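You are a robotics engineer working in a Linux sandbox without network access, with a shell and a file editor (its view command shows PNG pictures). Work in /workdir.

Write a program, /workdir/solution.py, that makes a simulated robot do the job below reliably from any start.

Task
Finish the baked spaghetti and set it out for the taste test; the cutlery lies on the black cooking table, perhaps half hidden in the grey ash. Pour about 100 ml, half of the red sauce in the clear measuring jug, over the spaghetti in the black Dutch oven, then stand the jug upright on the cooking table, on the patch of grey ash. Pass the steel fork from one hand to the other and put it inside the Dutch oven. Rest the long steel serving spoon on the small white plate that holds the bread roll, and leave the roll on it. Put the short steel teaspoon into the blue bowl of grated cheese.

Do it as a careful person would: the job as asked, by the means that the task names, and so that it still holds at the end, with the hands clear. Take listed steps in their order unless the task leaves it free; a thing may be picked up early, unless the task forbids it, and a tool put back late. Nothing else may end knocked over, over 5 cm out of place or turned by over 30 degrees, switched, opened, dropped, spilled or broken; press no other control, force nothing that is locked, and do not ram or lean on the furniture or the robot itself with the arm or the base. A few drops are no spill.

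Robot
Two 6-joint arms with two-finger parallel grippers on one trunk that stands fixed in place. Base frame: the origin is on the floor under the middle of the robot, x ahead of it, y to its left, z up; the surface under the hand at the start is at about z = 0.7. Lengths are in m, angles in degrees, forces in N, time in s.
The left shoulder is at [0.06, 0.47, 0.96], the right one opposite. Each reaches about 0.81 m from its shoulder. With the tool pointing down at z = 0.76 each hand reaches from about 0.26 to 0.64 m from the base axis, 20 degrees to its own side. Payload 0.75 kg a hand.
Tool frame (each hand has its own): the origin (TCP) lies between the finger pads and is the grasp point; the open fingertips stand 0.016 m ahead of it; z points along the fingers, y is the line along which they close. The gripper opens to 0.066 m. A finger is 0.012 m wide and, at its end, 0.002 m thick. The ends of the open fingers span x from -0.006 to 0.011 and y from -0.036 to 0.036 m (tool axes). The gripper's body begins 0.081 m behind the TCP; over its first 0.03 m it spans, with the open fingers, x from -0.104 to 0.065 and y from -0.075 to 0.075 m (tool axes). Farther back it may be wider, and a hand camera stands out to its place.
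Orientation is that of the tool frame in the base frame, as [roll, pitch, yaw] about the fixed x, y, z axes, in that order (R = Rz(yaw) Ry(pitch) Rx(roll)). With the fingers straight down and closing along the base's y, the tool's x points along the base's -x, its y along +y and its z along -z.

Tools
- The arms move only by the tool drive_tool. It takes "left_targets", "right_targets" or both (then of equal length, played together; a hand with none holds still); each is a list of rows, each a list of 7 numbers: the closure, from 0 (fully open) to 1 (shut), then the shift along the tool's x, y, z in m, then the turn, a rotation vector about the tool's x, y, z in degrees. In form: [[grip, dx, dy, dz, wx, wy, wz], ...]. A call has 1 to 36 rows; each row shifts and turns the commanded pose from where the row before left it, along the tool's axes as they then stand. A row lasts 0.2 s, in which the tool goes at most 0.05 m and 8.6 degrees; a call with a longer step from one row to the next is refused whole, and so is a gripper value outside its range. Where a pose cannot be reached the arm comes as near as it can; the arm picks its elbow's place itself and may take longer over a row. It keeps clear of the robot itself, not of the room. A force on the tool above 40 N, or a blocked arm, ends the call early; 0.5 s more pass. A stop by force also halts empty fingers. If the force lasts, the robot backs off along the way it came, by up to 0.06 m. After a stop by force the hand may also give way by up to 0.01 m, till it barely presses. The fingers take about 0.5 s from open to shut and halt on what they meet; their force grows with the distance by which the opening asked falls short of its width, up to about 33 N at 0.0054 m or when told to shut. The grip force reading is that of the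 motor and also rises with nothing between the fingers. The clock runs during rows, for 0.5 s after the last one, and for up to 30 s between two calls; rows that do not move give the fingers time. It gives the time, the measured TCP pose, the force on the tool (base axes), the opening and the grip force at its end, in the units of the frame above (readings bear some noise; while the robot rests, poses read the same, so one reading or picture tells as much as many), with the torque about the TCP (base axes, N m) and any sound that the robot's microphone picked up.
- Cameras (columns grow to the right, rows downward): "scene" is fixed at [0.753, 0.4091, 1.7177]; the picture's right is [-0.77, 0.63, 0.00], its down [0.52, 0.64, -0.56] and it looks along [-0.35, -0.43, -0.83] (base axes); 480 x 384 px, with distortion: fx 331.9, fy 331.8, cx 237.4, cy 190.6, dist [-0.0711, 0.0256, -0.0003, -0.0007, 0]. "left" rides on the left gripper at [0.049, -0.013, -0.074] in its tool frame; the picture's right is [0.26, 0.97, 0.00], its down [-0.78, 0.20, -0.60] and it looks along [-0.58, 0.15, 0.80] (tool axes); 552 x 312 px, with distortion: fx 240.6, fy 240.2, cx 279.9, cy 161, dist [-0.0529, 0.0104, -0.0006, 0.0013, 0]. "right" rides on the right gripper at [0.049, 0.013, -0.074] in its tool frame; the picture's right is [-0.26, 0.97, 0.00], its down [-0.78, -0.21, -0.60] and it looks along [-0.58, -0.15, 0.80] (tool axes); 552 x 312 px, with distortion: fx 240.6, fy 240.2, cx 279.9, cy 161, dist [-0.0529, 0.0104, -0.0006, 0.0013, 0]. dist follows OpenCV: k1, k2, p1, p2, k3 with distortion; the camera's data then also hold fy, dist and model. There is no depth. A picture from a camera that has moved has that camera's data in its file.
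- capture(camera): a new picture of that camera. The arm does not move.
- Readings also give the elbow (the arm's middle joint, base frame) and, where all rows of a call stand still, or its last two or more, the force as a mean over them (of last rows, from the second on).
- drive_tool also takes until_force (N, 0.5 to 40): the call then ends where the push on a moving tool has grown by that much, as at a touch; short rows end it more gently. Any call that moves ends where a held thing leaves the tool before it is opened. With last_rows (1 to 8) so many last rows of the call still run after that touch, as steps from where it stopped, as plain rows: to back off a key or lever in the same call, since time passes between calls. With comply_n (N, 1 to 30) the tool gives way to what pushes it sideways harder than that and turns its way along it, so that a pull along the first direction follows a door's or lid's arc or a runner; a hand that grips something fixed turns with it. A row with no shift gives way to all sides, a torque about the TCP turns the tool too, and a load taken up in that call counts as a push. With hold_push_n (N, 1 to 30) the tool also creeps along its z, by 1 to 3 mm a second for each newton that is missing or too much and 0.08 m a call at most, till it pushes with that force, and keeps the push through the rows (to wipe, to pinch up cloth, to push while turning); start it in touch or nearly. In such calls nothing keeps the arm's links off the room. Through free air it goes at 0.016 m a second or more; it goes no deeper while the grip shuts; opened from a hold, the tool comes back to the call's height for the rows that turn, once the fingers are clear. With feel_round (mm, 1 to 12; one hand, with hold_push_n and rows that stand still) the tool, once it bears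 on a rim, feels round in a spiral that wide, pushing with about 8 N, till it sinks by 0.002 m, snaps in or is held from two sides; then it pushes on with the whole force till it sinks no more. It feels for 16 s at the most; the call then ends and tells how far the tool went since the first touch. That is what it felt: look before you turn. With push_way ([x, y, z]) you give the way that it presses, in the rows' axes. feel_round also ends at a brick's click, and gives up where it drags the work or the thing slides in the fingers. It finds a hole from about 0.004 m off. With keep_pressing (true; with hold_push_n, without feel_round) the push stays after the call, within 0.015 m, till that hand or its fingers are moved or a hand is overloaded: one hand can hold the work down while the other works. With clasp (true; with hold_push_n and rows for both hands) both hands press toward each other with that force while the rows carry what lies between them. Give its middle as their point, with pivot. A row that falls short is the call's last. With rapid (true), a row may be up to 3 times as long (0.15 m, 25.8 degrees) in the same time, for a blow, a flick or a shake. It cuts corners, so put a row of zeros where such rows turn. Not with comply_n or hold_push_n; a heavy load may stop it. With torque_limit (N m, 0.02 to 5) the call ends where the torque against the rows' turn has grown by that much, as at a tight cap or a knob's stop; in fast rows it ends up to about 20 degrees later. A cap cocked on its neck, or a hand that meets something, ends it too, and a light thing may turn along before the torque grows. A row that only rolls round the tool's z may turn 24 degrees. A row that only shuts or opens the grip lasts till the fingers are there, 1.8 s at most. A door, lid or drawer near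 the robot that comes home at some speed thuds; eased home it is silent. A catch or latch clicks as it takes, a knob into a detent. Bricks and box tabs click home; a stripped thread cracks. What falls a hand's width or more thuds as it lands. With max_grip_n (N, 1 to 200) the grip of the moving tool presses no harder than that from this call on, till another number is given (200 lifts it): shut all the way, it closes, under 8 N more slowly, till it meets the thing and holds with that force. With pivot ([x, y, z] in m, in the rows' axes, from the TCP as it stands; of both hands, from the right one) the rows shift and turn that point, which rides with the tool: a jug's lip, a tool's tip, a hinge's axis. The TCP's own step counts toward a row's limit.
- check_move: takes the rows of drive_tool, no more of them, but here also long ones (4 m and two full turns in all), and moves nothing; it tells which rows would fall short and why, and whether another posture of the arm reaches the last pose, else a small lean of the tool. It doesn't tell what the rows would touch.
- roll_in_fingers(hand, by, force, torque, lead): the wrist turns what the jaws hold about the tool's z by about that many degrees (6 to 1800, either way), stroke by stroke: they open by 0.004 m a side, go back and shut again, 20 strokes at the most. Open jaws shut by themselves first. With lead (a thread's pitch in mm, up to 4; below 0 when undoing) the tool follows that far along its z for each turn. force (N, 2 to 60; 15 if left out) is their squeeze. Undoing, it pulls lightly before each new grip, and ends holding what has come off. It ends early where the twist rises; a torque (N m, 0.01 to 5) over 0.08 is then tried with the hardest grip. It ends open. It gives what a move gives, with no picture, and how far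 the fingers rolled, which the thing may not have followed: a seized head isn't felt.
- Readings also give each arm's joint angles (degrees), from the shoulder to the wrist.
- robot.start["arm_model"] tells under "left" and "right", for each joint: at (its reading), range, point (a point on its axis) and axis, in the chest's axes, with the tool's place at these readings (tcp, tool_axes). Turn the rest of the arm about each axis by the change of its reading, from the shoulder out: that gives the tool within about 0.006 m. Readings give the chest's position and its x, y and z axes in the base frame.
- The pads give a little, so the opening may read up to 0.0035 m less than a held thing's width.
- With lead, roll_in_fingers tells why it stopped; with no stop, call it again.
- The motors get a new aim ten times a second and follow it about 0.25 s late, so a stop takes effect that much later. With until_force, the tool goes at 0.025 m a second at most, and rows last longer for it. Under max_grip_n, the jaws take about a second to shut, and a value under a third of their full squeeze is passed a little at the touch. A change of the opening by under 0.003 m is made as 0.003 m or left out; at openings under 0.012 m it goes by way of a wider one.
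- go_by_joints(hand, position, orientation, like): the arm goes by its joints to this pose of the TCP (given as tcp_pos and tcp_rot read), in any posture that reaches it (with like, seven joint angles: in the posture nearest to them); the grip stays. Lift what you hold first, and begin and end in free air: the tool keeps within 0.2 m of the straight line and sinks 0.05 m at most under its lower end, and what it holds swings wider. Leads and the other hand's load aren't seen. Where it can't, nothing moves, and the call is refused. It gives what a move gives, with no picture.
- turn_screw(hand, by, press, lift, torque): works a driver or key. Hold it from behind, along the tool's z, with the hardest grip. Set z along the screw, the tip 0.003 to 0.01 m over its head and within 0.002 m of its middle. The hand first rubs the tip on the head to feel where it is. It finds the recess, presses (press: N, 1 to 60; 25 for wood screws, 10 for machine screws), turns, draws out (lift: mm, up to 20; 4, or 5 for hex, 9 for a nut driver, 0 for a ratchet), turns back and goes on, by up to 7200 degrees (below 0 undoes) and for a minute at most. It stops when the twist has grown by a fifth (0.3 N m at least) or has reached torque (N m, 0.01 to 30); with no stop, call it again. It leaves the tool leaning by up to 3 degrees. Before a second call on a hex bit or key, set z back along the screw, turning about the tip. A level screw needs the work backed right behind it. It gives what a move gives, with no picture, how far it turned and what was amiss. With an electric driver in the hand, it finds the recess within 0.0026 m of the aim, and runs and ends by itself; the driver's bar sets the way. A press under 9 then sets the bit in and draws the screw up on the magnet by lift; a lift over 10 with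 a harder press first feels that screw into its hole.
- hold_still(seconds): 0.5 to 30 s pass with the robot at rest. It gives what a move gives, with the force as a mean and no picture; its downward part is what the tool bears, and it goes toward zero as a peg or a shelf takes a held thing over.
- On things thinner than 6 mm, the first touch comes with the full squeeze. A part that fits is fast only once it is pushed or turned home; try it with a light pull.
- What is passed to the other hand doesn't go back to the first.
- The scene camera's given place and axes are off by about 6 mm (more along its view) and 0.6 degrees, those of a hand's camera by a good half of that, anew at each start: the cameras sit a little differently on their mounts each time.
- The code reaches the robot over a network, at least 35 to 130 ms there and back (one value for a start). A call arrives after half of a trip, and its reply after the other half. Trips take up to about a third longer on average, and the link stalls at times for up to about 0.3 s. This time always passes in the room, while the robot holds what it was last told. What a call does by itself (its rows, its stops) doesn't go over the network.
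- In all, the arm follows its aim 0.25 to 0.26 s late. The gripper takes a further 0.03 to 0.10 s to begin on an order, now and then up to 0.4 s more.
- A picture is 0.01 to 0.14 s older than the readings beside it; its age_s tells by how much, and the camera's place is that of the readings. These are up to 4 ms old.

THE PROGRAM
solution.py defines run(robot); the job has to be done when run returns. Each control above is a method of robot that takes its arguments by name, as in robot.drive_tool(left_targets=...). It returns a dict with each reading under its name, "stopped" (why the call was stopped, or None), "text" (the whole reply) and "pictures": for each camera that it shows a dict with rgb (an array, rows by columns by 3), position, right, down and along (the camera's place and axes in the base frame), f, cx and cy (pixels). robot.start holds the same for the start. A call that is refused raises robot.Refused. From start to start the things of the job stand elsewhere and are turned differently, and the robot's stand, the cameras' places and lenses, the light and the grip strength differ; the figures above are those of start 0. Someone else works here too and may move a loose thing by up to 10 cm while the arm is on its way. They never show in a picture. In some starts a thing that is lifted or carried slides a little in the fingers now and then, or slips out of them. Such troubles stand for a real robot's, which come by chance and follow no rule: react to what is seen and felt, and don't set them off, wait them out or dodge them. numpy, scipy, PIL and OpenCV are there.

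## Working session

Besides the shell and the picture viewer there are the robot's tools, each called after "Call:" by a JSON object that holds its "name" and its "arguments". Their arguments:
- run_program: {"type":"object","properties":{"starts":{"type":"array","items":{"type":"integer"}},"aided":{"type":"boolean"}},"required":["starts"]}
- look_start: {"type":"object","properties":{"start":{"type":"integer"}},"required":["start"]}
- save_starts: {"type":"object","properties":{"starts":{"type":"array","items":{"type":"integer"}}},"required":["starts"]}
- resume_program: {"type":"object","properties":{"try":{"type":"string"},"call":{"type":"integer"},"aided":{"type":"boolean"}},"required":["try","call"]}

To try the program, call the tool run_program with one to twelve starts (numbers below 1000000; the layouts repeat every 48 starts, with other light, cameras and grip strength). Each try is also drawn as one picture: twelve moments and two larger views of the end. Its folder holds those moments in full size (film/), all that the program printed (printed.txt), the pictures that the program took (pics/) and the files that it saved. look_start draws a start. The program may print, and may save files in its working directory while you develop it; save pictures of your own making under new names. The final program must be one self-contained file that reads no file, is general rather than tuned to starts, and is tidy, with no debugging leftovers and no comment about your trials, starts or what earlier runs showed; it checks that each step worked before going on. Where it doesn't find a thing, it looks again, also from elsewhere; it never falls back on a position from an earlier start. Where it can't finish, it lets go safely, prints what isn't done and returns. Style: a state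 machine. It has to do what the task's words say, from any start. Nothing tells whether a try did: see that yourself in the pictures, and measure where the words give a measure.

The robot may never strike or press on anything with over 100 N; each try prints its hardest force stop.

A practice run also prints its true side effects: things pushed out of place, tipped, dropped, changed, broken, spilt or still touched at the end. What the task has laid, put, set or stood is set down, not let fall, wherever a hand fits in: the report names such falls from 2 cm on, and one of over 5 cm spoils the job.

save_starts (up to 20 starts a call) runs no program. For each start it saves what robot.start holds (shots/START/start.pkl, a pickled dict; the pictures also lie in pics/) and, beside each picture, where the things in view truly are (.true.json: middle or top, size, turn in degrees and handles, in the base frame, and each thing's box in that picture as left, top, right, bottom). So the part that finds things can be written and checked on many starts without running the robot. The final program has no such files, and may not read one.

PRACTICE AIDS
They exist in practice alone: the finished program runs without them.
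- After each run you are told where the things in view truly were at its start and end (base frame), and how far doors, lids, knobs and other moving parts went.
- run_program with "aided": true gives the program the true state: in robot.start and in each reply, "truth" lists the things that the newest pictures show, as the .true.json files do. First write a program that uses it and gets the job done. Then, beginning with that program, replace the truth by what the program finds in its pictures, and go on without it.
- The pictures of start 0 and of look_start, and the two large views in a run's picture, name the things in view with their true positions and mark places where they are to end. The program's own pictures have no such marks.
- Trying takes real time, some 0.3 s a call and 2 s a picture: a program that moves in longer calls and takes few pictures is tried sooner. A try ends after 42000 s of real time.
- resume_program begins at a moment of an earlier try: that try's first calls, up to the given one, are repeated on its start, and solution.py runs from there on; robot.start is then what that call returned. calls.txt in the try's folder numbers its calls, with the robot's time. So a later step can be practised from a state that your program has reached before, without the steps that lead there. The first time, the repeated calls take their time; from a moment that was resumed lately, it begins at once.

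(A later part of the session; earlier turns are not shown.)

```bash
cd /workdir && sed -n 215,290p src/b_views.py && cat src/d_things.py
```

```text
        if self.views and len(ours) < 16:
            return
        if len(self.views) == self.FOUNDING_VIEWS + self.LATER_VIEWS:
            del self.views[self.FOUNDING_VIEWS], self.sightings[self.FOUNDING_VIEWS]
        new = np.setdiff1d(np.arange(len(points) if len(self.views) < self.FOUNDING_VIEWS else 0), ours)
        if len(self.points):
            crowd = cKDTree(self.points).query_ball_point(points[new], 0.01, return_length=True)
            new = new[crowd < 14]
        marks = np.r_[theirs, len(self.points) + np.arange(len(new))].astype(int)
        pixels = view.project(points[np.r_[ours, new].astype(int)])
        self.sightings.append((marks, view.slopes(pixels) if len(pixels) else pixels))
        self.points = np.vstack([self.points, points[new]])
        self.looks = np.vstack([self.looks, looks[new]])
        self.heights = np.r_[self.heights, heights[new]]
        self.views.append(view)
        view.located = True
        self.adjust()

    def adjust(self, rounds=6):
        views, count = self.views, len(self.views)
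        seen_in = np.concatenate([np.full(len(marks), k) for k, (marks, _) in enumerate(self.sightings)])
        marks = np.concatenate([marks for marks, _ in self.sightings])
        slopes = np.vstack([slopes for _, slopes in self.sightings])
        shared = np.bincount(marks)[marks] > 1
        used, mark = np.unique(marks[shared], return_inverse=True)
        which, slope = seen_in[shared], slopes[shared]
        focal = np.array([view.K[0, 0] for view in views])[which]
        prior = self.prior()
        for k in range(rounds if len(used) else 0):
            R = np.array([view.pose[:3, :3] for view in views])[which]
            eye = np.array([view.eye for view in views])[which]
            pivot = np.array([view.true_tool[:3, 3] for view in views])[which]
            X = self.points[used][mark]
            p = ((X - eye)[:, None] @ R)[:, 0]
            seen = p[:, :2] / p[:, 2:]
            miss = (slope - seen) * focal[:, None]
            scale = max(0.6, 20.0 / 4 ** k)
            weight = 1 / (1 + (miss ** 2).sum(1) / scale ** 2) / 0.6 ** 2
            by_point = (np.swapaxes(R[:, :, :2], 1, 2) - seen[:, :, None] * R[:, None, :, 2]) * (focal / p[:, 2])[:, None, None]
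            by_view = np.concatenate([-by_point, np.cross(by_point, (X - pivot)[:, None])], 2)
            point_t = np.swapaxes(by_point, 1, 2) * weight[:, None, None]
            view_t = np.swapaxes(by_view, 1, 2) * weight[:, None, None]

            PP, gp = np.zeros((len(used), 3, 3)), np.zeros((len(used), 3))
            VV, gv = np.zeros((count, 6, 6)), np.zeros((count, 6))
            VP = np.zeros((len(used), count, 6, 3))
            np.add.at(PP, mark, point_t @ by_point)
            np.add.at(gp, mark, (point_t @ miss[:, :, None])[..., 0])
            np.add.at(VV, which, view_t @ by_view)
            np.add.at(gv, which, (view_t @ miss[:, :, None])[..., 0])
            np.add.at(VP, (mark, which), view_t @ by_point)
            rise = self.heights[used] - self.points[used, 2]
            flat = self.LEVEL_SPREAD ** 2 / (self.LEVEL_SPREAD ** 2 + rise ** 2) ** 2
            plane = np.c_[self.points[used, :2], np.ones(len(used))]
            PP[:, 2, 2] += flat
            gp[:, 2] += flat * (plane @ np.linalg.solve(plane.T * flat @ plane, plane.T * flat @ rise))
            PP = np.linalg.inv(PP + np.eye(3))
            VP = VP.reshape(len(used), 6 * count, 3)
            reduced = VP @ PP
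            errors = np.concatenate([view.error for view in views])
            H = linalg.block_diag(*VV) + prior - np.tensordot(reduced, VP, ((0, 2), (0, 2)))
            g = gv.ravel() - prior @ errors - np.tensordot(reduced, gp, ((0, 2), (0, 1)))
            change = np.linalg.solve(H, g)
            self.points[used] += (PP @ (gp - change @ VP)[:, :, None])[..., 0]
            for view, step in zip(views, change.reshape(count, 6)):
                view.place(difference(view.tool, nudged(view.true_tool, step)))

        for view, (own, slopes) in zip(views, self.sightings):
            alone = ~np.isin(own, used)
            rays = np.c_[slopes[alone], np.ones(alone.sum())] @ view.pose[:3, :3].T
            self.points[own[alone]] = view.eye + rays * ((self.LEVEL - view.eye[2]) / rays[:, 2:])
        for arm in self.arms:
            own = [view for view in views if view.arm is arm]
            if own:
                weights = [1 / self.SPREAD] * (len(own) - 1) + [2.5 / self.SPREAD]
                basis = np.vstack([view.basis * weight[:, None] for view, weight in zip(own, weights)])
# ------------------------------------------------------------------ things

PORTION = 100.0
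JUG_FOOT, SAUCE_BOTTOM, SAUCE_FLARE = 0.049, 0.0048, 0.052


def sauce_radius(z):
    return JUG_FOOT + SAUCE_FLARE * z


def resampled(curve, step):
    """Evenly spaced points along a polyline, and its directions there."""
    curve = np.asarray(curve, float)
    along = np.r_[0, np.cumsum(np.linalg.norm(np.diff(curve, axis=0), axis=1))]
    marks = np.linspace(0, along[-1], max(int(along[-1] / step), 1) + 1)
    ends = np.stack([np.interp(marks, along, part) for part in curve.T], -1)
    return (ends[1:] + ends[:-1]) / 2, unit(np.diff(ends, axis=0))


def ring(radius, z, count=72):
    return heading(np.linspace(0, 360, count + 1)) * np.reshape(radius, (-1, 1)) + UP * z


def turned_surface(profile, step=0.007):
    """Points on the surface that a profile of (radius, height) sweeps round the z axis."""
    samples = np.vstack([profile[:1], resampled(profile, step)[0], profile[-1:]])
    return np.vstack([ring(r, z, int(2 * np.pi * r / step) + 1) for r, z in samples])


def thinned(points, spacing):
    """Some of the points, the outermost first, such that none is farther than `spacing` from them."""
    kept, gaps = [], np.linalg.norm(points - points.mean(0), axis=1) + 1
    while gaps.max() > spacing:
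        kept.append(points[gaps.argmax()])
        gaps = np.minimum(gaps, np.linalg.norm(points - kept[-1], axis=1))
    return np.array(kept)


class Shape:
    """A thing's form in its own frame, whose origin is on the table under it.

    `curves` show as edges in pictures, `patches` are points of known colour and `surface` serves to
    keep clear of the thing. `usual` is the evidence that pictures give of it. A round thing has a `radius`;
    one whose turn can be seen has a `lever`.
    """

    def __init__(self, curves, surface, usual, patches=(), radius=0.0, lever=0.0, step=0.006):
        parts = [resampled(curve, step) for curve in curves]
        self.outline, self.tangents = (np.vstack(part) for part in zip(*parts))
        self.surface, self.usual, self.patches, self.radius, self.lever = surface, usual, patches, radius, lever
        self.rough = thinned(surface, 3 * step)
        self.height = surface[:, 2].max()


class Cutlery(Shape):
    """A piece of cutlery, from its stations (x towards the head, half width, height of its edge)."""

    def __init__(self, stations, usual, extra=()):
        self.stations = np.array(stations)
        sides = [self.stations * [1, side, 1] for side in (1, -1)]
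        edge = np.vstack([resampled(self.stations, 0.005)[0], self.stations[[0, -1]]])
        surface = np.vstack([edge * [1, share, 1] for share in (-1, 0, 1)])
        super().__init__(sides + list(extra), surface, usual, lever=self.stations[-1, 0], step=0.004)

    def at(self, x):
        """The point of the middle line at x."""
        return np.stack([x, np.zeros_like(x), np.interp(x, self.stations[:, 0], self.stations[:, 2])], -1)


def spoon_bowl(first, last, half_width, low, high):
    a = np.radians(np.linspace(12, 180, 12))
    share = (1 - np.cos(a)) / 2
    return np.c_[first + (last - first) * share, half_width * np.sin(a) * (1 + 0.1 * np.cos(a)), low + (high - low) * share].tolist()


def jug_shape(volume):
    """The jug with so many ml of sauce, its handle along x."""
    level = SAUCE_BOTTOM + volume * 1e-6 / (np.pi * sauce_radius(0.015) ** 2)
    rim = ring(0.0595 + 0.012 * np.exp(-((np.linspace(0, 360, 145) - 180) / 17) ** 2), 0.145, 144)
    bar = np.array([[0.060, 0, 0.134], [0.085, 0, 0.134], [0.096, 0, 0.128], [0.099, 0, 0.115], [0.099, 0, 0.040]])
    sides = [bar + [0, y, 0] for y in (-0.01, 0.01)]
    surface = np.vstack([turned_surface([(JUG_FOOT, 0), (0.060, 0.145)]), rim] + [resampled(side, 0.005)[0] for side in sides])
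    patches = [("sauce", np.vstack([ring(0.02, level, 6), ring(0.04, level, 12)]), 1.0)]
    return Shape([rim, ring(sauce_radius(level), level)] + sides, surface, 0.63, patches, radius=0.06, lever=0.1, step=0.005)


def table_shape():
    """The left end of the table, from its near left corner."""
    def border(inset):
        return np.array([[inset, -0.42, 0], [inset, -inset, 0], [TABLE_DEPTH - 0.03, -inset, 0]])

    patches = [("slate", resampled(border(inset), 0.02)[0], weight) for inset, weight in ((0.018, 1.0), (-0.012, -1.0))]
    return Shape([border(0.0), border(0.005)], border(0.0), 0.85, patches, lever=0.4, step=0.015)


def finger_shape():
    """The edges of the open fingers that a hand's camera sees, in the tool frame."""
    edges = np.array([[[0.007, 0.004, TIP], [0.0153, 0.0164, -0.02]], [[0.007, 0, TIP], [-0.0021, 0, TIP]],
                      [[-0.0021, 0, TIP], [-0.0183, 0.0043, -0.03]]]) + [0, FULL_OPENING / 2, 0]
    edges = np.vstack([edges, edges * [1, -1, 1]])
    return Shape(edges, edges.reshape(-1, 3), 0.8, step=0.0012)


SHAPES = {
    "fingers": finger_shape(),
    "table": table_shape(),
    "jug": jug_shape(2 * PORTION),
    "oven": Shape([ring(0.161, 0.153), ring(0.143, 0.09)],
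                  turned_surface([(0.15, 0), (0.165, 0.11), (0.192, 0.135), (0.165, 0.155), (0.146, 0.155), (0.14, 0.115),
                                  (0.115, 0.115), (0.10, 0.10), (0.0, 0.102)], 0.009), 0.7,
                  [("pale", np.vstack([ring(0.06, 0.09, 8), ring(0.13, 0.09, 24)]), 2.0), ("pale", ring(0.153, 0.15, 24), -2.0)],
                  0.163, step=0.012),
    "plate": Shape([ring(0.080, 0.019)], turned_surface([(0.045, 0.009), (0.080, 0.019)], 0.005), 1.5,
                   [("bread", ring(0.015, 0.04, 8), 0.6), ("pale", ring(0.068, 0.017, 16), 1.0), ("pale", ring(0.092, 0.02, 16), -0.5)], 0.08),
    "roll": Shape([ring(0.044, 0.024)], turned_surface([(0.037, 0.012), (0.039, 0.022), (0.035, 0.034), (0.024, 0.046), (0.0, 0.053)], 0.005), 0.7,
                  [("bread", ring(0.034, 0.03, 16), 1.5), ("bread", ring(0.056, 0.035, 16), -1.5)], 0.045),
    "bowl": Shape([ring(0.0525, 0.055)], turned_surface([(0.035, 0.0), (0.046, 0.025), (0.0525, 0.056), (0.042, 0.033), (0.0, 0.033)], 0.005), 0.8,
                  [("blue", ring(0.047, 0.05, 16), 1.0), ("cheese", ring(0.015, 0.025, 8), 0.7)], 0.0525),
    "serving spoon": Cutlery([[-0.134, 0.002, 0.002], [-0.128, 0.009, 0.002], [-0.08, 0.0078, 0.004], [-0.03, 0.006, 0.011],
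                              [0.015, 0.0037, 0.017], [0.044, 0.004, 0.018]] + spoon_bowl(0.052, 0.134, 0.0288, 0.016, 0.018), 0.8),
    "fork": Cutlery([[-0.0975, 0.002, 0.002], [-0.093, 0.0052, 0.002], [-0.04, 0.0045, 0.0065], [0.002, 0.0027, 0.011],
                     [0.014, 0.003, 0.012], [0.035, 0.0104, 0.008], [0.048, 0.0125, 0.006], [0.07, 0.012, 0.009],
                     [0.0975, 0.0105, 0.019]], 0.7,
                    [[[0.05, y, 0.006], [0.07, y, 0.009], [0.0975, y, 0.019]] for y in (-0.0065, 0, 0.0065)]),
    "teaspoon": Cutlery([[-0.07, 0.001, 0.001], [-0.066, 0.0045, 0.001], [-0.045, 0.0038, 0.003], [0.005, 0.0019, 0.0105],
                         [0.021, 0.0022, 0.0125]] + spoon_bowl(0.026, 0.069, 0.0145, 0.011, 0.011), 0.6),
}
CUTLERY = ("fork", "serving spoon", "teaspoon")
FORK_HANDLE = Cutlery([[-0.0975, 0.002, 0.002], [-0.093, 0.0052, 0.002], [-0.045, 0.0046, 0.006]], 0.7)
FORK_ON_ITS_FACE = turn("x", 180) @ shift(0, 0, -0.0125)


class Thing:
    """A thing of the job. `pose` is None until it is found; while it is held, `grip` is the tool's pose in its frame.
    `misses` counts the grasps that failed in a row, and `absences` the searches."""

    def __init__(self, name):
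        self.name, self.shape = name, SHAPES[name]
        self.pose = self.grip = self.last_seen = None
        self.strength, self.misses, self.absences = 1.0, 0, 0
        self.done = False

    @property
    def centre(self):
        return self.pose[:3, 3]

    @property
    def standing(self):
        """Whether it rests at a known place."""
        return self.pose is not None and self.grip is None

    @property
    def lost(self):
        return self.absences > 1

    def points(self):
        return carry(self.pose, self.shape.surface)

    def forget(self):
        self.last_seen, self.pose, self.done = self.centre, None, False

    @contextlib.contextmanager
    def supposed_at(self, pose):
        """Lets a plan take the thing to be somewhere else, or nowhere."""
        real = self.pose
        self.pose = pose
        try:
            yield
        finally:
            self.pose = real


def lying(x, y, yaw):
    """Poses of things that stand or lie on the table."""
    return shift(x, y, TABLE_Z) @ turn("z", yaw)


class Grips:
    """Ways to take a thing: poses of the tool in its frame, their costs, the fingers' opening on the way in
    and on the way out, and the least and the greatest opening while they hold it."""

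    def __init__(self, poses, costs, opening, release, widths):
        self.poses, self.costs = poses, costs + np.zeros(len(poses))
        self.opening, self.release, self.widths = opening, release, widths

    def priced(self, costs):
        """Those of the grips that have a finite cost."""
        return Grips(self.poses[np.isfinite(costs)], costs[np.isfinite(costs)], self.opening, self.release, self.widths)


def edge_grips(name, places, leans=(-35, -18, 0, 18, 35)):
    """From above on the edges of a handle, leaning along it, the fingertips clear of the table.
    The first of the places is the best; farther from its point of balance a piece may swing in the fingers."""
    x, lean, flip = combinations(places, leans, (0, 180))
    spots, angle = SHAPES[name].at(x), np.radians(np.abs(lean))
    depth = np.minimum((spots[:, 2] - 0.002 - 0.005 * np.sin(angle)) / np.cos(angle), 0.009)
    poses = shift(spots) @ turn("y", 180 + lean) @ turn("z", flip) @ shift(-PAD, 0, depth - TIP)
    return Grips(poses, np.abs(x - places[0]) / 0.02 + (lean / 35) ** 2 + (0.009 - depth) / 0.004, 0.028, 0.018, (EMPTY_OPENING, 0.016))


def back_grips():
    """From the back on the edges of the fork's handle, to take it from the other hand."""
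    x, lean, flip = combinations((-0.042, -0.052, -0.062), (-25, -6, 15), (0, 180))
    poses = shift(SHAPES["fork"].at(x)) @ turn("y", lean) @ turn("z", flip) @ shift(-PAD, 0, 0.012 - TIP)
    return Grips(poses, np.abs(x + 0.042) / 0.02 + ((lean + 6) / 25) ** 2, 0.044, 0.022, (0.003, 0.016))


def wall_grips():
    """On the jug's wall, away from the handle and the spout."""
    side, angle, flip = combinations((-1, 1), np.arange(35, 146, 15), (-90, 90))
    poses = turn("z", side * angle) @ shift(0.0585, 0, 0.145) @ turn("y", 5) @ turn("x", 180) @ turn("z", flip) @ shift(-PAD, 0, 0.022)
    return Grips(poses, 0.0, 0.036, 0.020, (0.001, 0.007))


# For pouring, one finger lies on the handle's bar and the other inside the wall, so that the jug cannot swing.
POURING_GRIPS = Grips(shift(0.0775, 0, 0.108) @ turn("x", 180) @ turn("z", [-90, 90]) @ shift(-PAD, 0, 0),
                      [0.0, 1.0], FULL_OPENING, 0.064, (0.042, 0.054))
PASSING_GRIPS = back_grips()
GRIPS = {
    "jug": wall_grips(),
    "serving spoon": edge_grips("serving spoon", (0.026, 0.036, 0.012, 0.0)),
    "fork": edge_grips("fork", (0.004, -0.008, -0.02), (-18, 0, 18, 35)),
    "teaspoon": edge_grips("teaspoon", (0.006, -0.004, -0.014)),
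}


def fork_in_oven():
    """Across the middle of the food: on its face, as the second hand holds it, or else on its back."""
    yaw, along = combinations(np.arange(0, 360, 20), (0.0, 0.012))
    places = turn("z", yaw) @ shift(along, 0, 0.103)
    return np.concatenate([places @ turn("y", 4) @ FORK_ON_ITS_FACE, places[along == 0]])


def spoon_on_plate():
    """On a chord of the plate, its narrow neck beside the roll."""
    yaw, side = combinations(np.arange(0, 360, 15), (-1, 1))
    return turn("z", yaw) @ shift(-0.026, side * 0.056, 0.013) @ turn("y", -3)


def teaspoon_in_bowl():
    """Head down on the cheese, its handle over the rim."""
    yaw, pitch = combinations(np.arange(0, 360, 15), (20, 30))
    return turn("z", yaw) @ shift(0.006, 0, 0.036) @ turn("y", pitch) @ shift(-0.047, 0, 0)


# What each piece of cutlery goes to, and its possible poses in that thing's frame.
HOMES = {"fork": ("oven", fork_in_oven()), "serving spoon": ("plate", spoon_on_plate()), "teaspoon": ("bowl", teaspoon_in_bowl())}
```

```bash
cd /workdir && cat src/e_room.py src/ee_plans.py
```

```text
# ------------------------------------------------------------------ the room

class Room:
    """What is known of the surroundings, and the ways through them."""

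    PLATFORM_EDGE, PLATFORM_TOP = 0.18, 0.835
    RAILING_TOP = 1.13
    OVER_ALL, OVER_TABLE = 0.87, 0.725
    DIRECTIONS = unit([d for d in np.ndindex(3, 3, 3) if d != (1, 1, 1)] - np.ones(3))

    def __init__(self, arms):
        self.left, self.right = self.arms = arms
        self.things = {name: Thing(name) for name in ("oven", "plate", "roll", "bowl", "jug") + CUTLERY}
        self.table = Thing("table")

    @property
    def floor(self):
        """The height under which a hand does not go to look; it is over all things while a tall one is not found."""
        return self.OVER_ALL if any(self.things[name].pose is None for name in ("oven", "jug")) else self.OVER_TABLE

    @property
    def wall(self):
        """Where the wind shield and the railing stand behind the table."""
        return self.table.centre[0] + TABLE_DEPTH if self.table.standing else 0.59

    def obstacles(self, ignore=(), arm=None):
        """A search tree of points on the things, and on an arm."""
        clouds = [thing.points() for thing in self.things.values() if thing.standing and thing not in ignore]
        if arm:
            centres, radii = arm.balls(arm.pose, load=arm.load)
            clouds.append((centres[:, None] + radii[:, None, None] * self.DIRECTIONS).reshape(-1, 3))
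        return cKDTree(np.vstack(clouds + [[[9.0, 9.0, 9.0]]]), 32, compact_nodes=False, balanced_tree=False)

    def other(self, arm):
        return self.left if arm is self.right else self.right

    def gaps(self, tree, centres, radii, floor=0.0):
        """The free space round balls."""
        x, z = centres[..., 0], centres[..., 2]
        gap = np.minimum(tree.query(centres, distance_upper_bound=0.08)[0], 0.08)
        gap = np.minimum(gap, np.maximum(self.wall - x, z - self.RAILING_TOP))
        gap = np.minimum(gap, np.hypot(np.maximum(x - self.PLATFORM_EDGE, 0), np.maximum(z - self.PLATFORM_TOP, 0)))
        return np.minimum(gap, z - floor) - radii

    def free_space(self, arm, poses, tree, opening=None, load=None, floor=0.0):
        """The least free space round an arm at each of the poses, that between its camera and its forearm included."""
        centres, radii = arm.balls(poses, opening, load)
        fold = np.linalg.norm(centres[:, -8:] - carry(poses, [CAMERA]), axis=-1).min(-1)
        return np.minimum(3 * (fold - 0.069), self.gaps(tree, centres, radii, floor).min(-1))

    def clearance(self, arm, poses, tree, opening=None, load=None, floor=0.0):
        """Like the free space, but also -1 where the arm cannot take the pose."""
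        result = np.where(arm.reach(poses) > 0, 0.0, -1.0)
        result[result == 0] = self.free_space(arm, poses[result == 0], tree, opening, load, floor)
        return result

    def cramped(self, arm):
        """Whether a hand is close to the table, a thing or the other arm."""
        return self.free_space(arm, arm.pose[None], self.obstacles(arm=self.other(arm)), floor=TABLE_Z)[0] < 0.02

    def difficulty(self, arm, poses, opening, ignore):
        """The cost of taking or leaving something at each of the poses; infinite where the hand does not fit in."""
        ways = np.stack([poses, withdrawn(poses, 0.035), withdrawn(poses, 0.075), raised(poses, 0.07)])
        leeway, tree = arm.reach(ways).min(0), self.obstacles(ignore)
        gap = np.where(leeway > 2, 1.0, -1.0)
        for way in ways:
            gap[gap > 0.006] = np.minimum(gap[gap > 0.006], self.free_space(arm, way[gap > 0.006], tree, opening))
        return np.where(gap > 0.006, np.maximum(0.022 - gap, 0) / 0.006 + np.maximum(12 - leeway, 0) / 5, np.inf)

    def risk(self, arm, path, tree, least=-1.0):
        """The cost of a path: its length, and more where it comes near things or sweeps along low.
        It is infinite if the arm cannot follow the path or has less room than `least`."""
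        gaps, leeway = self.free_space(arm, path, tree, load=arm.load, floor=TABLE_Z), arm.reach(path)
        if gaps.min() < least or leeway.min() < min(leeway[0], 0) - 1 or np.abs(np.diff(arm.joints(path), axis=0)).max() > 25:
            return np.inf
        centres = arm.balls(path, load=arm.load)[0]
        steps = np.diff(centres, axis=0)
        sweep = (np.linalg.norm(steps[..., :2], axis=-1) * (centres[1:, :, 2] < self.OVER_ALL)).max(1)
        return np.linalg.norm(steps, axis=-1).max(1) @ (1 + (np.maximum(0.04 - gaps[1:], 0) / 0.005) ** 2) + 8 * sweep.sum()

    def way_up(self, arm, pose, height, tree):
        """The safest pose at a height to which the arm can rise straight from a pose."""
        rise = max(height - pose[2, 3], 0)
        aims = shift(np.vstack([np.zeros(3), 0.3 * rise * heading(np.arange(0, 360, 60))]) + rise * UP) @ pose
        return min(aims, key=lambda aim: self.risk(arm, line(pose, aim), tree)) if rise else pose

    def route(self, arm, goal):
        """The safest of several paths to a pose, or None if none is free."""
        start, tree = arm.pose, self.obstacles(arm=self.other(arm))
        first, last = self.free_space(arm, np.array([start, goal]), tree, load=arm.load, floor=TABLE_Z)
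        least = min(first, max(last, 0), 0.017) - 0.012
        best, cost = None, np.inf
        for height in min(start[2, 3], goal[2, 3]) + np.array([0, 0.05, 0.10, 0.15, 0.21, 0.28]):
            A, B = (self.way_up(arm, pose, height, tree) for pose in (start, goal))
            paths = [np.concatenate([line(start, A), middle, line(B, goal)]) for middle in self.ways(arm, A, B)]
            risks = [self.risk(arm, path, tree, least) for path in paths]
            if min(risks) < cost:
                best, cost = paths[np.argmin(risks)], min(risks)
            elif best is not None and height > self.OVER_ALL:
                break
        return best

    @staticmethod
    def ways(arm, A, B):
        """Ways from A to B. They keep an upright hand upright."""
        a, b = arm.joints(A), arm.joints(B)
        share = np.linspace(0, 1, int(np.abs(b - a).max() / 1.5) + 2)[:, None]
        for bulge in (0, 12, 25):
            yield arm.forward(a + share * (b - a) + np.sin(np.pi * share) * [0, -bulge, 0.6 * bulge, 0, 0.4 * bulge, 0])
        yield line(A, B)

    def outlooks(self, arm, points, distance, slants, earlier=()):
        """Poses from which the arm's camera sees most of the points, best first.
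        Directions from which earlier views have seen a point count for less."""
        points = np.asarray(points)
        slant, side, aim, roll = combinations(slants, np.arange(0, 360, 30), (-6, -22), np.arange(0, 360, 20))
        cameras = (shift(points.mean(0)) @ turn("z", side) @ turn("y", 180 - slant) @ shift(0, 0, -distance)
                   @ turn("z", roll) @ turn("x", aim))
        poses = cameras @ inverse(arm.mount)
        usable = self.clearance(arm, poses, self.obstacles(arm=self.other(arm)), load=arm.load, floor=self.floor) > 0.025
        usable &= arm.leeway(arm.joints(poses)) > 8
        poses, cameras = poses[usable], cameras[usable]
        if not len(poses):
            return poses
        eyes = cameras[:, None, :3, 3]
        gain = pick(arm.open_view(arm.opening), arm.camera.to_pixels(carry(inverse(cameras), points)))
        gain *= self.unhidden(eyes, points)
        for view in earlier:
            alike = np.exp(-(np.linalg.norm(unit(eyes - points) - unit(view.eye - points), axis=-1) / 0.5) ** 2)
            gain *= 1 - view.sample(view.open_view, points) * (0.3 + 0.6 * alike)
        travel = np.abs(arm.joints(poses) - arm.joints(arm.read)).max(1)
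        return poses[np.argsort(-gain.sum(1) * (1 - travel / 1200))]

    def unhidden(self, eyes, points):
        """Whether the lines from the eyes to the points pass by the platform and the tall things."""
        rise = eyes - points
        spots = points + rise * ((self.PLATFORM_TOP - points[:, 2]) / rise[..., 2])[..., None]
        free = (spots[..., 0] > self.PLATFORM_EDGE) | (points[:, 2] > self.PLATFORM_TOP)
        for thing in self.things.values():
            if not (thing.standing and thing.shape.radius):
                continue
            centre, top = thing.pose[:3, 3], thing.pose[2, 3] + thing.shape.height
            outside = np.linalg.norm((points - centre)[:, :2], axis=-1) > thing.shape.radius + 0.05 * (thing.name == "jug")
            for share in (0.5, 1.0):
                spots = points + rise * (share * np.maximum(top - points[:, 2], 0) / rise[..., 2])[..., None]
                free &= ~outside | (np.linalg.norm((spots - centre)[..., :2], axis=-1) > thing.shape.radius)
        return free




# ------------------------------------------------------------------ plans

Move = namedtuple("Move", "cost arm grip goal")


class Planner(Room):
    """Chooses where things are put, by which arm and with which grip."""

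    HOVER = 0.008
    POURING_HEIGHT = 0.885
    SETTING_ASIDE = 3.0

    def __init__(self, arms):
        super().__init__(arms)
        self.fork_passed = False

    def loose_pieces(self):
        """The cutlery that still lies on the table."""
        return [thing for thing in map(self.things.get, CUTLERY) if thing.standing and not thing.done]

    def picking_costs(self, arm, thing, grips):
        return grips.costs + self.difficulty(arm, thing.pose @ grips.poses, grips.opening, (thing,))

    def putting_costs(self, arm, poses, grips, ignore):
        return self.difficulty(arm, raised(poses, self.HOVER), grips.release, ignore)

    def best_move(self, thing, arms, grips, goals, costs, ignore=()):
        """The cheapest way to bring a thing to one of the goals, or None. A thing that is nowhere is picked up at no cost."""
        best = Move(np.inf, None, None, None)
        for arm in arms:
            if thing.pose is None:
                poses, first = grips.poses, grips.costs
            elif arm.held is thing:
                poses, first = thing.grip[None], np.zeros(1)
            elif thing.standing and not arm.held:
                poses, first = grips.poses, self.picking_costs(arm, thing, grips)
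            else:
                continue
            total = (first[:, None] + costs).ravel()
            order = cheapest(total, 30000)
            order = order[arm.leeway(arm.joints(goals[order % len(goals)] @ poses[order // len(goals)])) > -6]
            for part in np.array_split(order, len(order) // 300 + 1):
                if not len(part) or total[part[0]] > best.cost - 0.3:
                    break
                grip, goal = poses[part // len(goals)], goals[part % len(goals)]
                full = total[part] + self.putting_costs(arm, goal @ grip, arm.grips if arm.held is thing else grips, (thing, *ignore))
                if full.min() < best.cost:
                    best = Move(full.min(), arm, grip[full.argmin()], goal[full.argmin()])
        return best if best.arm else None

    def room_costs(self, thing, poses, ignore=()):
        """The cost of leaving a thing in each of the poses, for its nearness to other things."""
        points = carry(poses, thing.shape.rough)
        gap = self.gaps(self.obstacles((thing, *ignore)), points, 0.0).min(-1)
        for other in self.things.values():
            if other.standing and other.shape.radius and other not in (thing, *ignore):
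                gap = np.minimum(gap, np.linalg.norm((points - other.centre)[..., :2], axis=-1).min(-1) - other.shape.radius + 0.01)
        return np.where(gap > 0.011, np.maximum(0.03 - gap, 0) / 0.01, np.inf)

    def places(self, thing, spots, ignore=()):
        """Poses in which a thing has room at the given spots of the table, their costs and their spots' numbers."""
        spot, yaw = combinations(np.arange(len(spots)), np.arange(0, 360, 30 if thing.shape.radius else 15))
        poses = lying(spots[spot, 0], spots[spot, 1], yaw)
        foot = carry(inverse(self.table.pose) @ poses, thing.shape.rough[thing.shape.rough[:, 2] < 0.025])
        inside = np.minimum(foot[..., 0], -foot[..., 1]).min(-1) > (0.015 if thing.shape.radius else 0.004)
        costs = self.room_costs(thing, poses[inside], ignore)
        return tuple(values[np.isfinite(costs)] for values in (poses[inside], costs, spot[inside]))

    # cutlery

    def homes(self, thing):
        """The poses in which a piece of cutlery may be left at its place, and their costs."""
        name, rests = HOMES[thing.name]
        holder, roll = self.things[name], self.things["roll"]
        poses = holder.pose @ rests
        costs = self.room_costs(thing, poses, (holder, roll))
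        if name == "plate":
            costs += np.maximum(0.015 - cKDTree(roll.points()).query(carry(poses, thing.shape.surface))[0].min(-1), 0) / 0.004
        return poses[np.isfinite(costs)], costs[np.isfinite(costs)]

    def endings(self, thing, arm, grips):
        """The costs of leaving a piece of cutlery by each grip (rows) in each of its poses at home (columns)."""
        goals, costs = self.homes(thing)
        return grips.costs[:, None] + costs + self.putting_costs(arm, goals @ grips.poses[:, None], grips, (thing,))

    def useful_grips(self, thing, arm, grips):
        """The grips by which an arm can bring a piece of cutlery home."""
        return grips.priced(self.endings(thing, arm, grips).min(1, initial=np.inf))

    def takers(self, thing):
        """The arms that may pick up a piece of cutlery, each with its grips."""
        if thing.name == "fork" and not self.fork_passed:
            return {self.left: GRIPS["fork"]}
        return {arm: self.useful_grips(thing, arm, GRIPS[thing.name]) for arm in self.layers(thing)}

    def layers(self, thing):
        """The arms that may bring a piece of cutlery home."""
        return [self.right] if thing.name == "fork" else self.arms

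    def handover(self):
        """The move of the right hand that takes the fork from the left, or None. Its goal is the fork's pose then."""
        fork = self.left.held
        grips = self.useful_grips(fork, self.right, PASSING_GRIPS)
        giving, taking = hand_balls(GRIPS["fork"].release), hand_balls(grips.opening)
        gaps = np.array([(cdist(carry(grip, taking[:, :3]), carry(fork.grip, giving[:, :3])) - taking[:, 3:] - giving[:, 3]).min()
                         for grip in grips.poses])
        grips = grips.priced(np.where(gaps > 0.008, grips.costs + np.maximum(0.025 - gaps, 0) / 0.004, np.inf))

        x, y, z, yaw, roll = combinations((0.32, 0.38, 0.44), (-0.06, 0.03, 0.12), np.arange(0.86, 1.08, 0.04),
                                          (-20, 0, 20, 160, 180, 200), (80, 95))
        poses = shift(x, y, z) @ turn("z", yaw) @ turn("x", -roll * np.sign(heading(yaw)[:, 0]))
        free = self.clearance(self.left, poses @ fork.grip, self.obstacles(), load=self.left.load) > 0.035
        poses, costs = poses[free], ((z - 0.86) / 0.06 + np.abs(y - 0.03) / 0.1 + np.abs(x - 0.38) / 0.1)[free]
        costs += self.difficulty(self.left, poses @ fork.grip, GRIPS["fork"].release, ())
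        best, tree = None, self.obstacles()
        for grip, cost in zip(grips.poses, grips.costs):
            total = cost + costs + self.difficulty(self.right, poses @ grip, grips.opening, ())
            total[self.free_space(self.right, poses @ grip, tree, grips.opening) < 0.035] = np.inf
            if total.min(initial=np.inf) < (best.cost if best else np.inf):
                best = Move(total.min(), self.right, grip, poses[total.argmin()])
        return best

    # the jug

    def pouring_poses(self, direction, tilts):
        """Poses of the jug that keep its lip over the middle of the oven, and all of it above the rim."""
        poses = turn("z", direction + 180) @ turn("y", -np.asarray(tilts, float)) @ shift(-Gauge.SPOUT)
        lowest = carry(poses, SHAPES["jug"].rough)[..., 2].min(-1)
        return shift(*self.things["oven"].centre[:2], self.POURING_HEIGHT - lowest) @ poses

    def pouring_direction(self, grip):
        """The cost and the bearing of the best direction to pour in with a grip."""
        arm, jug = self.right, self.things["jug"]
        tree, load = self.obstacles((jug,)), carry(inverse(grip), jug.shape.rough)
        best = (np.inf, None)
        for direction in range(0, 360, 10):
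            path = self.pouring_poses(direction, np.arange(0, 93, 4)) @ grip
            q = arm.joints(arm.as_read(path))
            if arm.leeway(q).min() > 1 and np.abs(np.diff(q, axis=0)).max() < 18:
                gap = self.clearance(arm, path, tree, POURING_GRIPS.release, load).min()
                cost = np.maximum(15 - arm.leeway(q).min(), 0) / 4 + np.maximum(0.03 - gap, 0) / 0.004 + np.abs(q[-1] - q[0]).sum() / 200
                best = min(best, (cost, direction)) if gap > 0.018 else best
        return best

    def pouring_grips(self):
        return POURING_GRIPS.priced(POURING_GRIPS.costs + [self.pouring_direction(grip)[0] for grip in POURING_GRIPS.poses])

    def hindered(self, thing, pose, arm, grip, jugs):
        """Whether the jug, standing in each of the poses `jugs`, would be in the way of a piece of cutlery
        or of the hand that grips it."""
        centres, radii = arm.balls(withdrawn(pose @ grip, np.array([0, 0.04, 0.075])), GRIPS[thing.name].opening)
        piece = carry(pose, thing.shape.rough)
        balls = np.vstack([centres.reshape(-1, 3), piece]) - TABLE_Z * UP
        radii = np.r_[np.tile(radii, 3), np.zeros(len(piece))] + 0.012
        low = balls[:, 2] - radii < SHAPES["jug"].height
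        body = cdist(jugs[:, :2, 3], balls[low, :2]) < radii[low] + np.interp(balls[low, 2], (0, 0.11, 0.145), (0.049, 0.058, 0.072))
        handle = cdist(jugs[:, :2, 3] + 0.093 * jugs[:, :2, 0], balls[low, :2]) < radii[low] + 0.014
        return (body | handle).any(1)

    def home_barred(self, thing, jugs):
        """Whether the jug, standing in each of the poses, would bar all ways of leaving a piece of cutlery at home."""
        barred, grips, (goals, _) = np.ones(len(jugs), bool), GRIPS[thing.name], self.homes(thing)
        for arm in self.arms:
            for k in cheapest(self.endings(thing, arm, grips).ravel(), 300):
                if barred.any():
                    barred[barred] = self.hindered(thing, goals[k % len(goals)], arm, grips.poses[k // len(goals)], jugs[barred])
        return barred

    def tolls(self, thing, takers, poses, jugs):
        """The cost of picking a piece of cutlery up from each of the poses (rows),
        with the jug standing in each of the poses `jugs` (columns)."""
        result = np.full((len(poses), len(jugs)), np.inf)
        for arm, grips in takers.items():
            for k in cheapest(grips.costs, 20):
                costs = grips.costs[k] + self.difficulty(arm, poses @ grips.poses[k], grips.opening, (thing, self.things["jug"]))
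                for row, pose, cost in zip(result, poses, costs):
                    better = np.flatnonzero(row > cost + 1)
                    if len(better):
                        row[better[~self.hindered(thing, pose, arm, grips.poses[k], jugs[better])]] = cost
        return result

    def moves_aside(self, thing):
        """Moves of a piece of cutlery to free places: the cheapest ones and a sample of the rest."""
        goals, costs = self.free_places(thing)
        order = np.argsort(costs)
        order = np.r_[order[:80], order[80::len(order) // 120 + 1]]
        grips, moves = GRIPS[thing.name], {}
        for arm in self.arms:
            picking = self.picking_costs(arm, thing, grips)
            for k in cheapest(picking, 0 if arm.held else 16):
                rows = [row for row in order if row not in moves or moves[row].cost > picking[k] + costs[row] + 1]
                totals = picking[k] + costs[rows] + self.putting_costs(arm, goals[rows] @ grips.poses[k], grips, (thing,))
                for row, total in zip(rows, totals):
                    if total < (moves[row].cost if row in moves else np.inf):
                        moves[row] = Move(total, arm, grips.poses[k], goals[row])
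        return list(moves.values())

    def ash_plan(self, ash):
        """The poses on the ash in which the jug leaves all cutlery within reach, with their costs;
        and a piece of cutlery with its move, if one has to be set aside first."""
        jug, pieces, (spots, spot_costs) = self.things["jug"], self.loose_pieces(), ash
        poses, costs, spot = self.places(jug, spots, pieces)
        with jug.supposed_at(None):
            takers = [self.takers(piece) for piece in pieces]
            barred = sum(self.home_barred(piece, poses) for piece in pieces if piece.name != "fork")
        costs = np.where(barred, np.inf, costs + spot_costs[spot])
        tolls = [self.tolls(piece, grips, piece.pose[None], poses) for piece, grips in zip(pieces, takers)]
        places = poses, costs + sum(toll[0] for toll in tolls)

        def best_stand():
            with jug.supposed_at(None):
                return self.best_move(jug, [self.left], GRIPS["jug"], poses, costs + sum(toll.min(0) for toll in tolls), pieces)

        best = best_stand()
        if best and best.cost < sum(toll.min() for toll in tolls) + costs.min() + self.SETTING_ASIDE + 1:
            return places, None
        asides = [self.moves_aside(piece) for piece in pieces]
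        for k, moves in enumerate(asides):
            after = self.tolls(pieces[k], takers[k], np.array([move.goal for move in moves]).reshape(-1, 4, 4), poses)
            tolls[k] = np.vstack([tolls[k], after + np.array([move.cost + self.SETTING_ASIDE for move in moves])[:, None]])
        best = best_stand()
        for piece, moves, toll in zip(pieces, asides, tolls) if best else ():
            choice = toll[:, np.argmin(sum(apart(poses, best.goal)))].argmin()
            if choice:
                return places, (piece, moves[choice - 1])
        return places, None

    # places in between

    def best_pick(self, thing, takers):
        """The cheapest way for one of the takers to pick a thing up, or None."""
        moves = [Move(cost, arm, grip, None) for arm, grips in takers.items()
                 for grip, cost in zip(grips.poses, self.picking_costs(arm, thing, grips))]
        return min((move for move in moves if np.isfinite(move.cost)), key=lambda move: move.cost, default=None)

    def free_places(self, thing):
        """Poses in which a thing can be put down for a while, and their costs."""
        corner, step = self.table.centre[:2], 0.04 if thing.name == "teaspoon" else 0.022
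        spots = level_grid((corner[0] + 0.03, -0.16), corner + (TABLE_DEPTH - 0.03, -0.025), step, TABLE_Z).reshape(-1, 3)
        poses, costs, _ = self.places(thing, spots)
        distance, angle = apart(poses, thing.pose)
        if thing.grip is not None and thing.grip[2, 2] > 0:
            poses = raised(poses, 0.008) @ FORK_ON_ITS_FACE
        return poses, costs + distance / 0.2 + angle / 180

    def stopovers(self, thing, takers):
        """Free places from which one of the takers can pick a thing up, and their costs.
        The jug should keep no hand from the cutlery there."""
        poses, costs = self.free_places(thing)
        for piece in self.loose_pieces() if thing.name == "jug" else ():
            toll = self.tolls(piece, dict.fromkeys(self.arms, GRIPS[piece.name]), piece.pose[None], poses)[0]
            costs += 8.0 * np.isinf(toll)
        picking = np.full(len(poses), np.inf)
        for arm, grips in takers.items():
            for k in np.argsort(grips.costs, kind="stable")[::len(grips.costs) // 12 + 1]:
                open_to = picking > grips.costs[k] + 0.5
                cost = grips.costs[k] + self.difficulty(arm, poses[open_to] @ grips.poses[k], grips.opening, (thing,))
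                picking[open_to] = np.minimum(picking[open_to], cost)
        return poses, costs + picking
```

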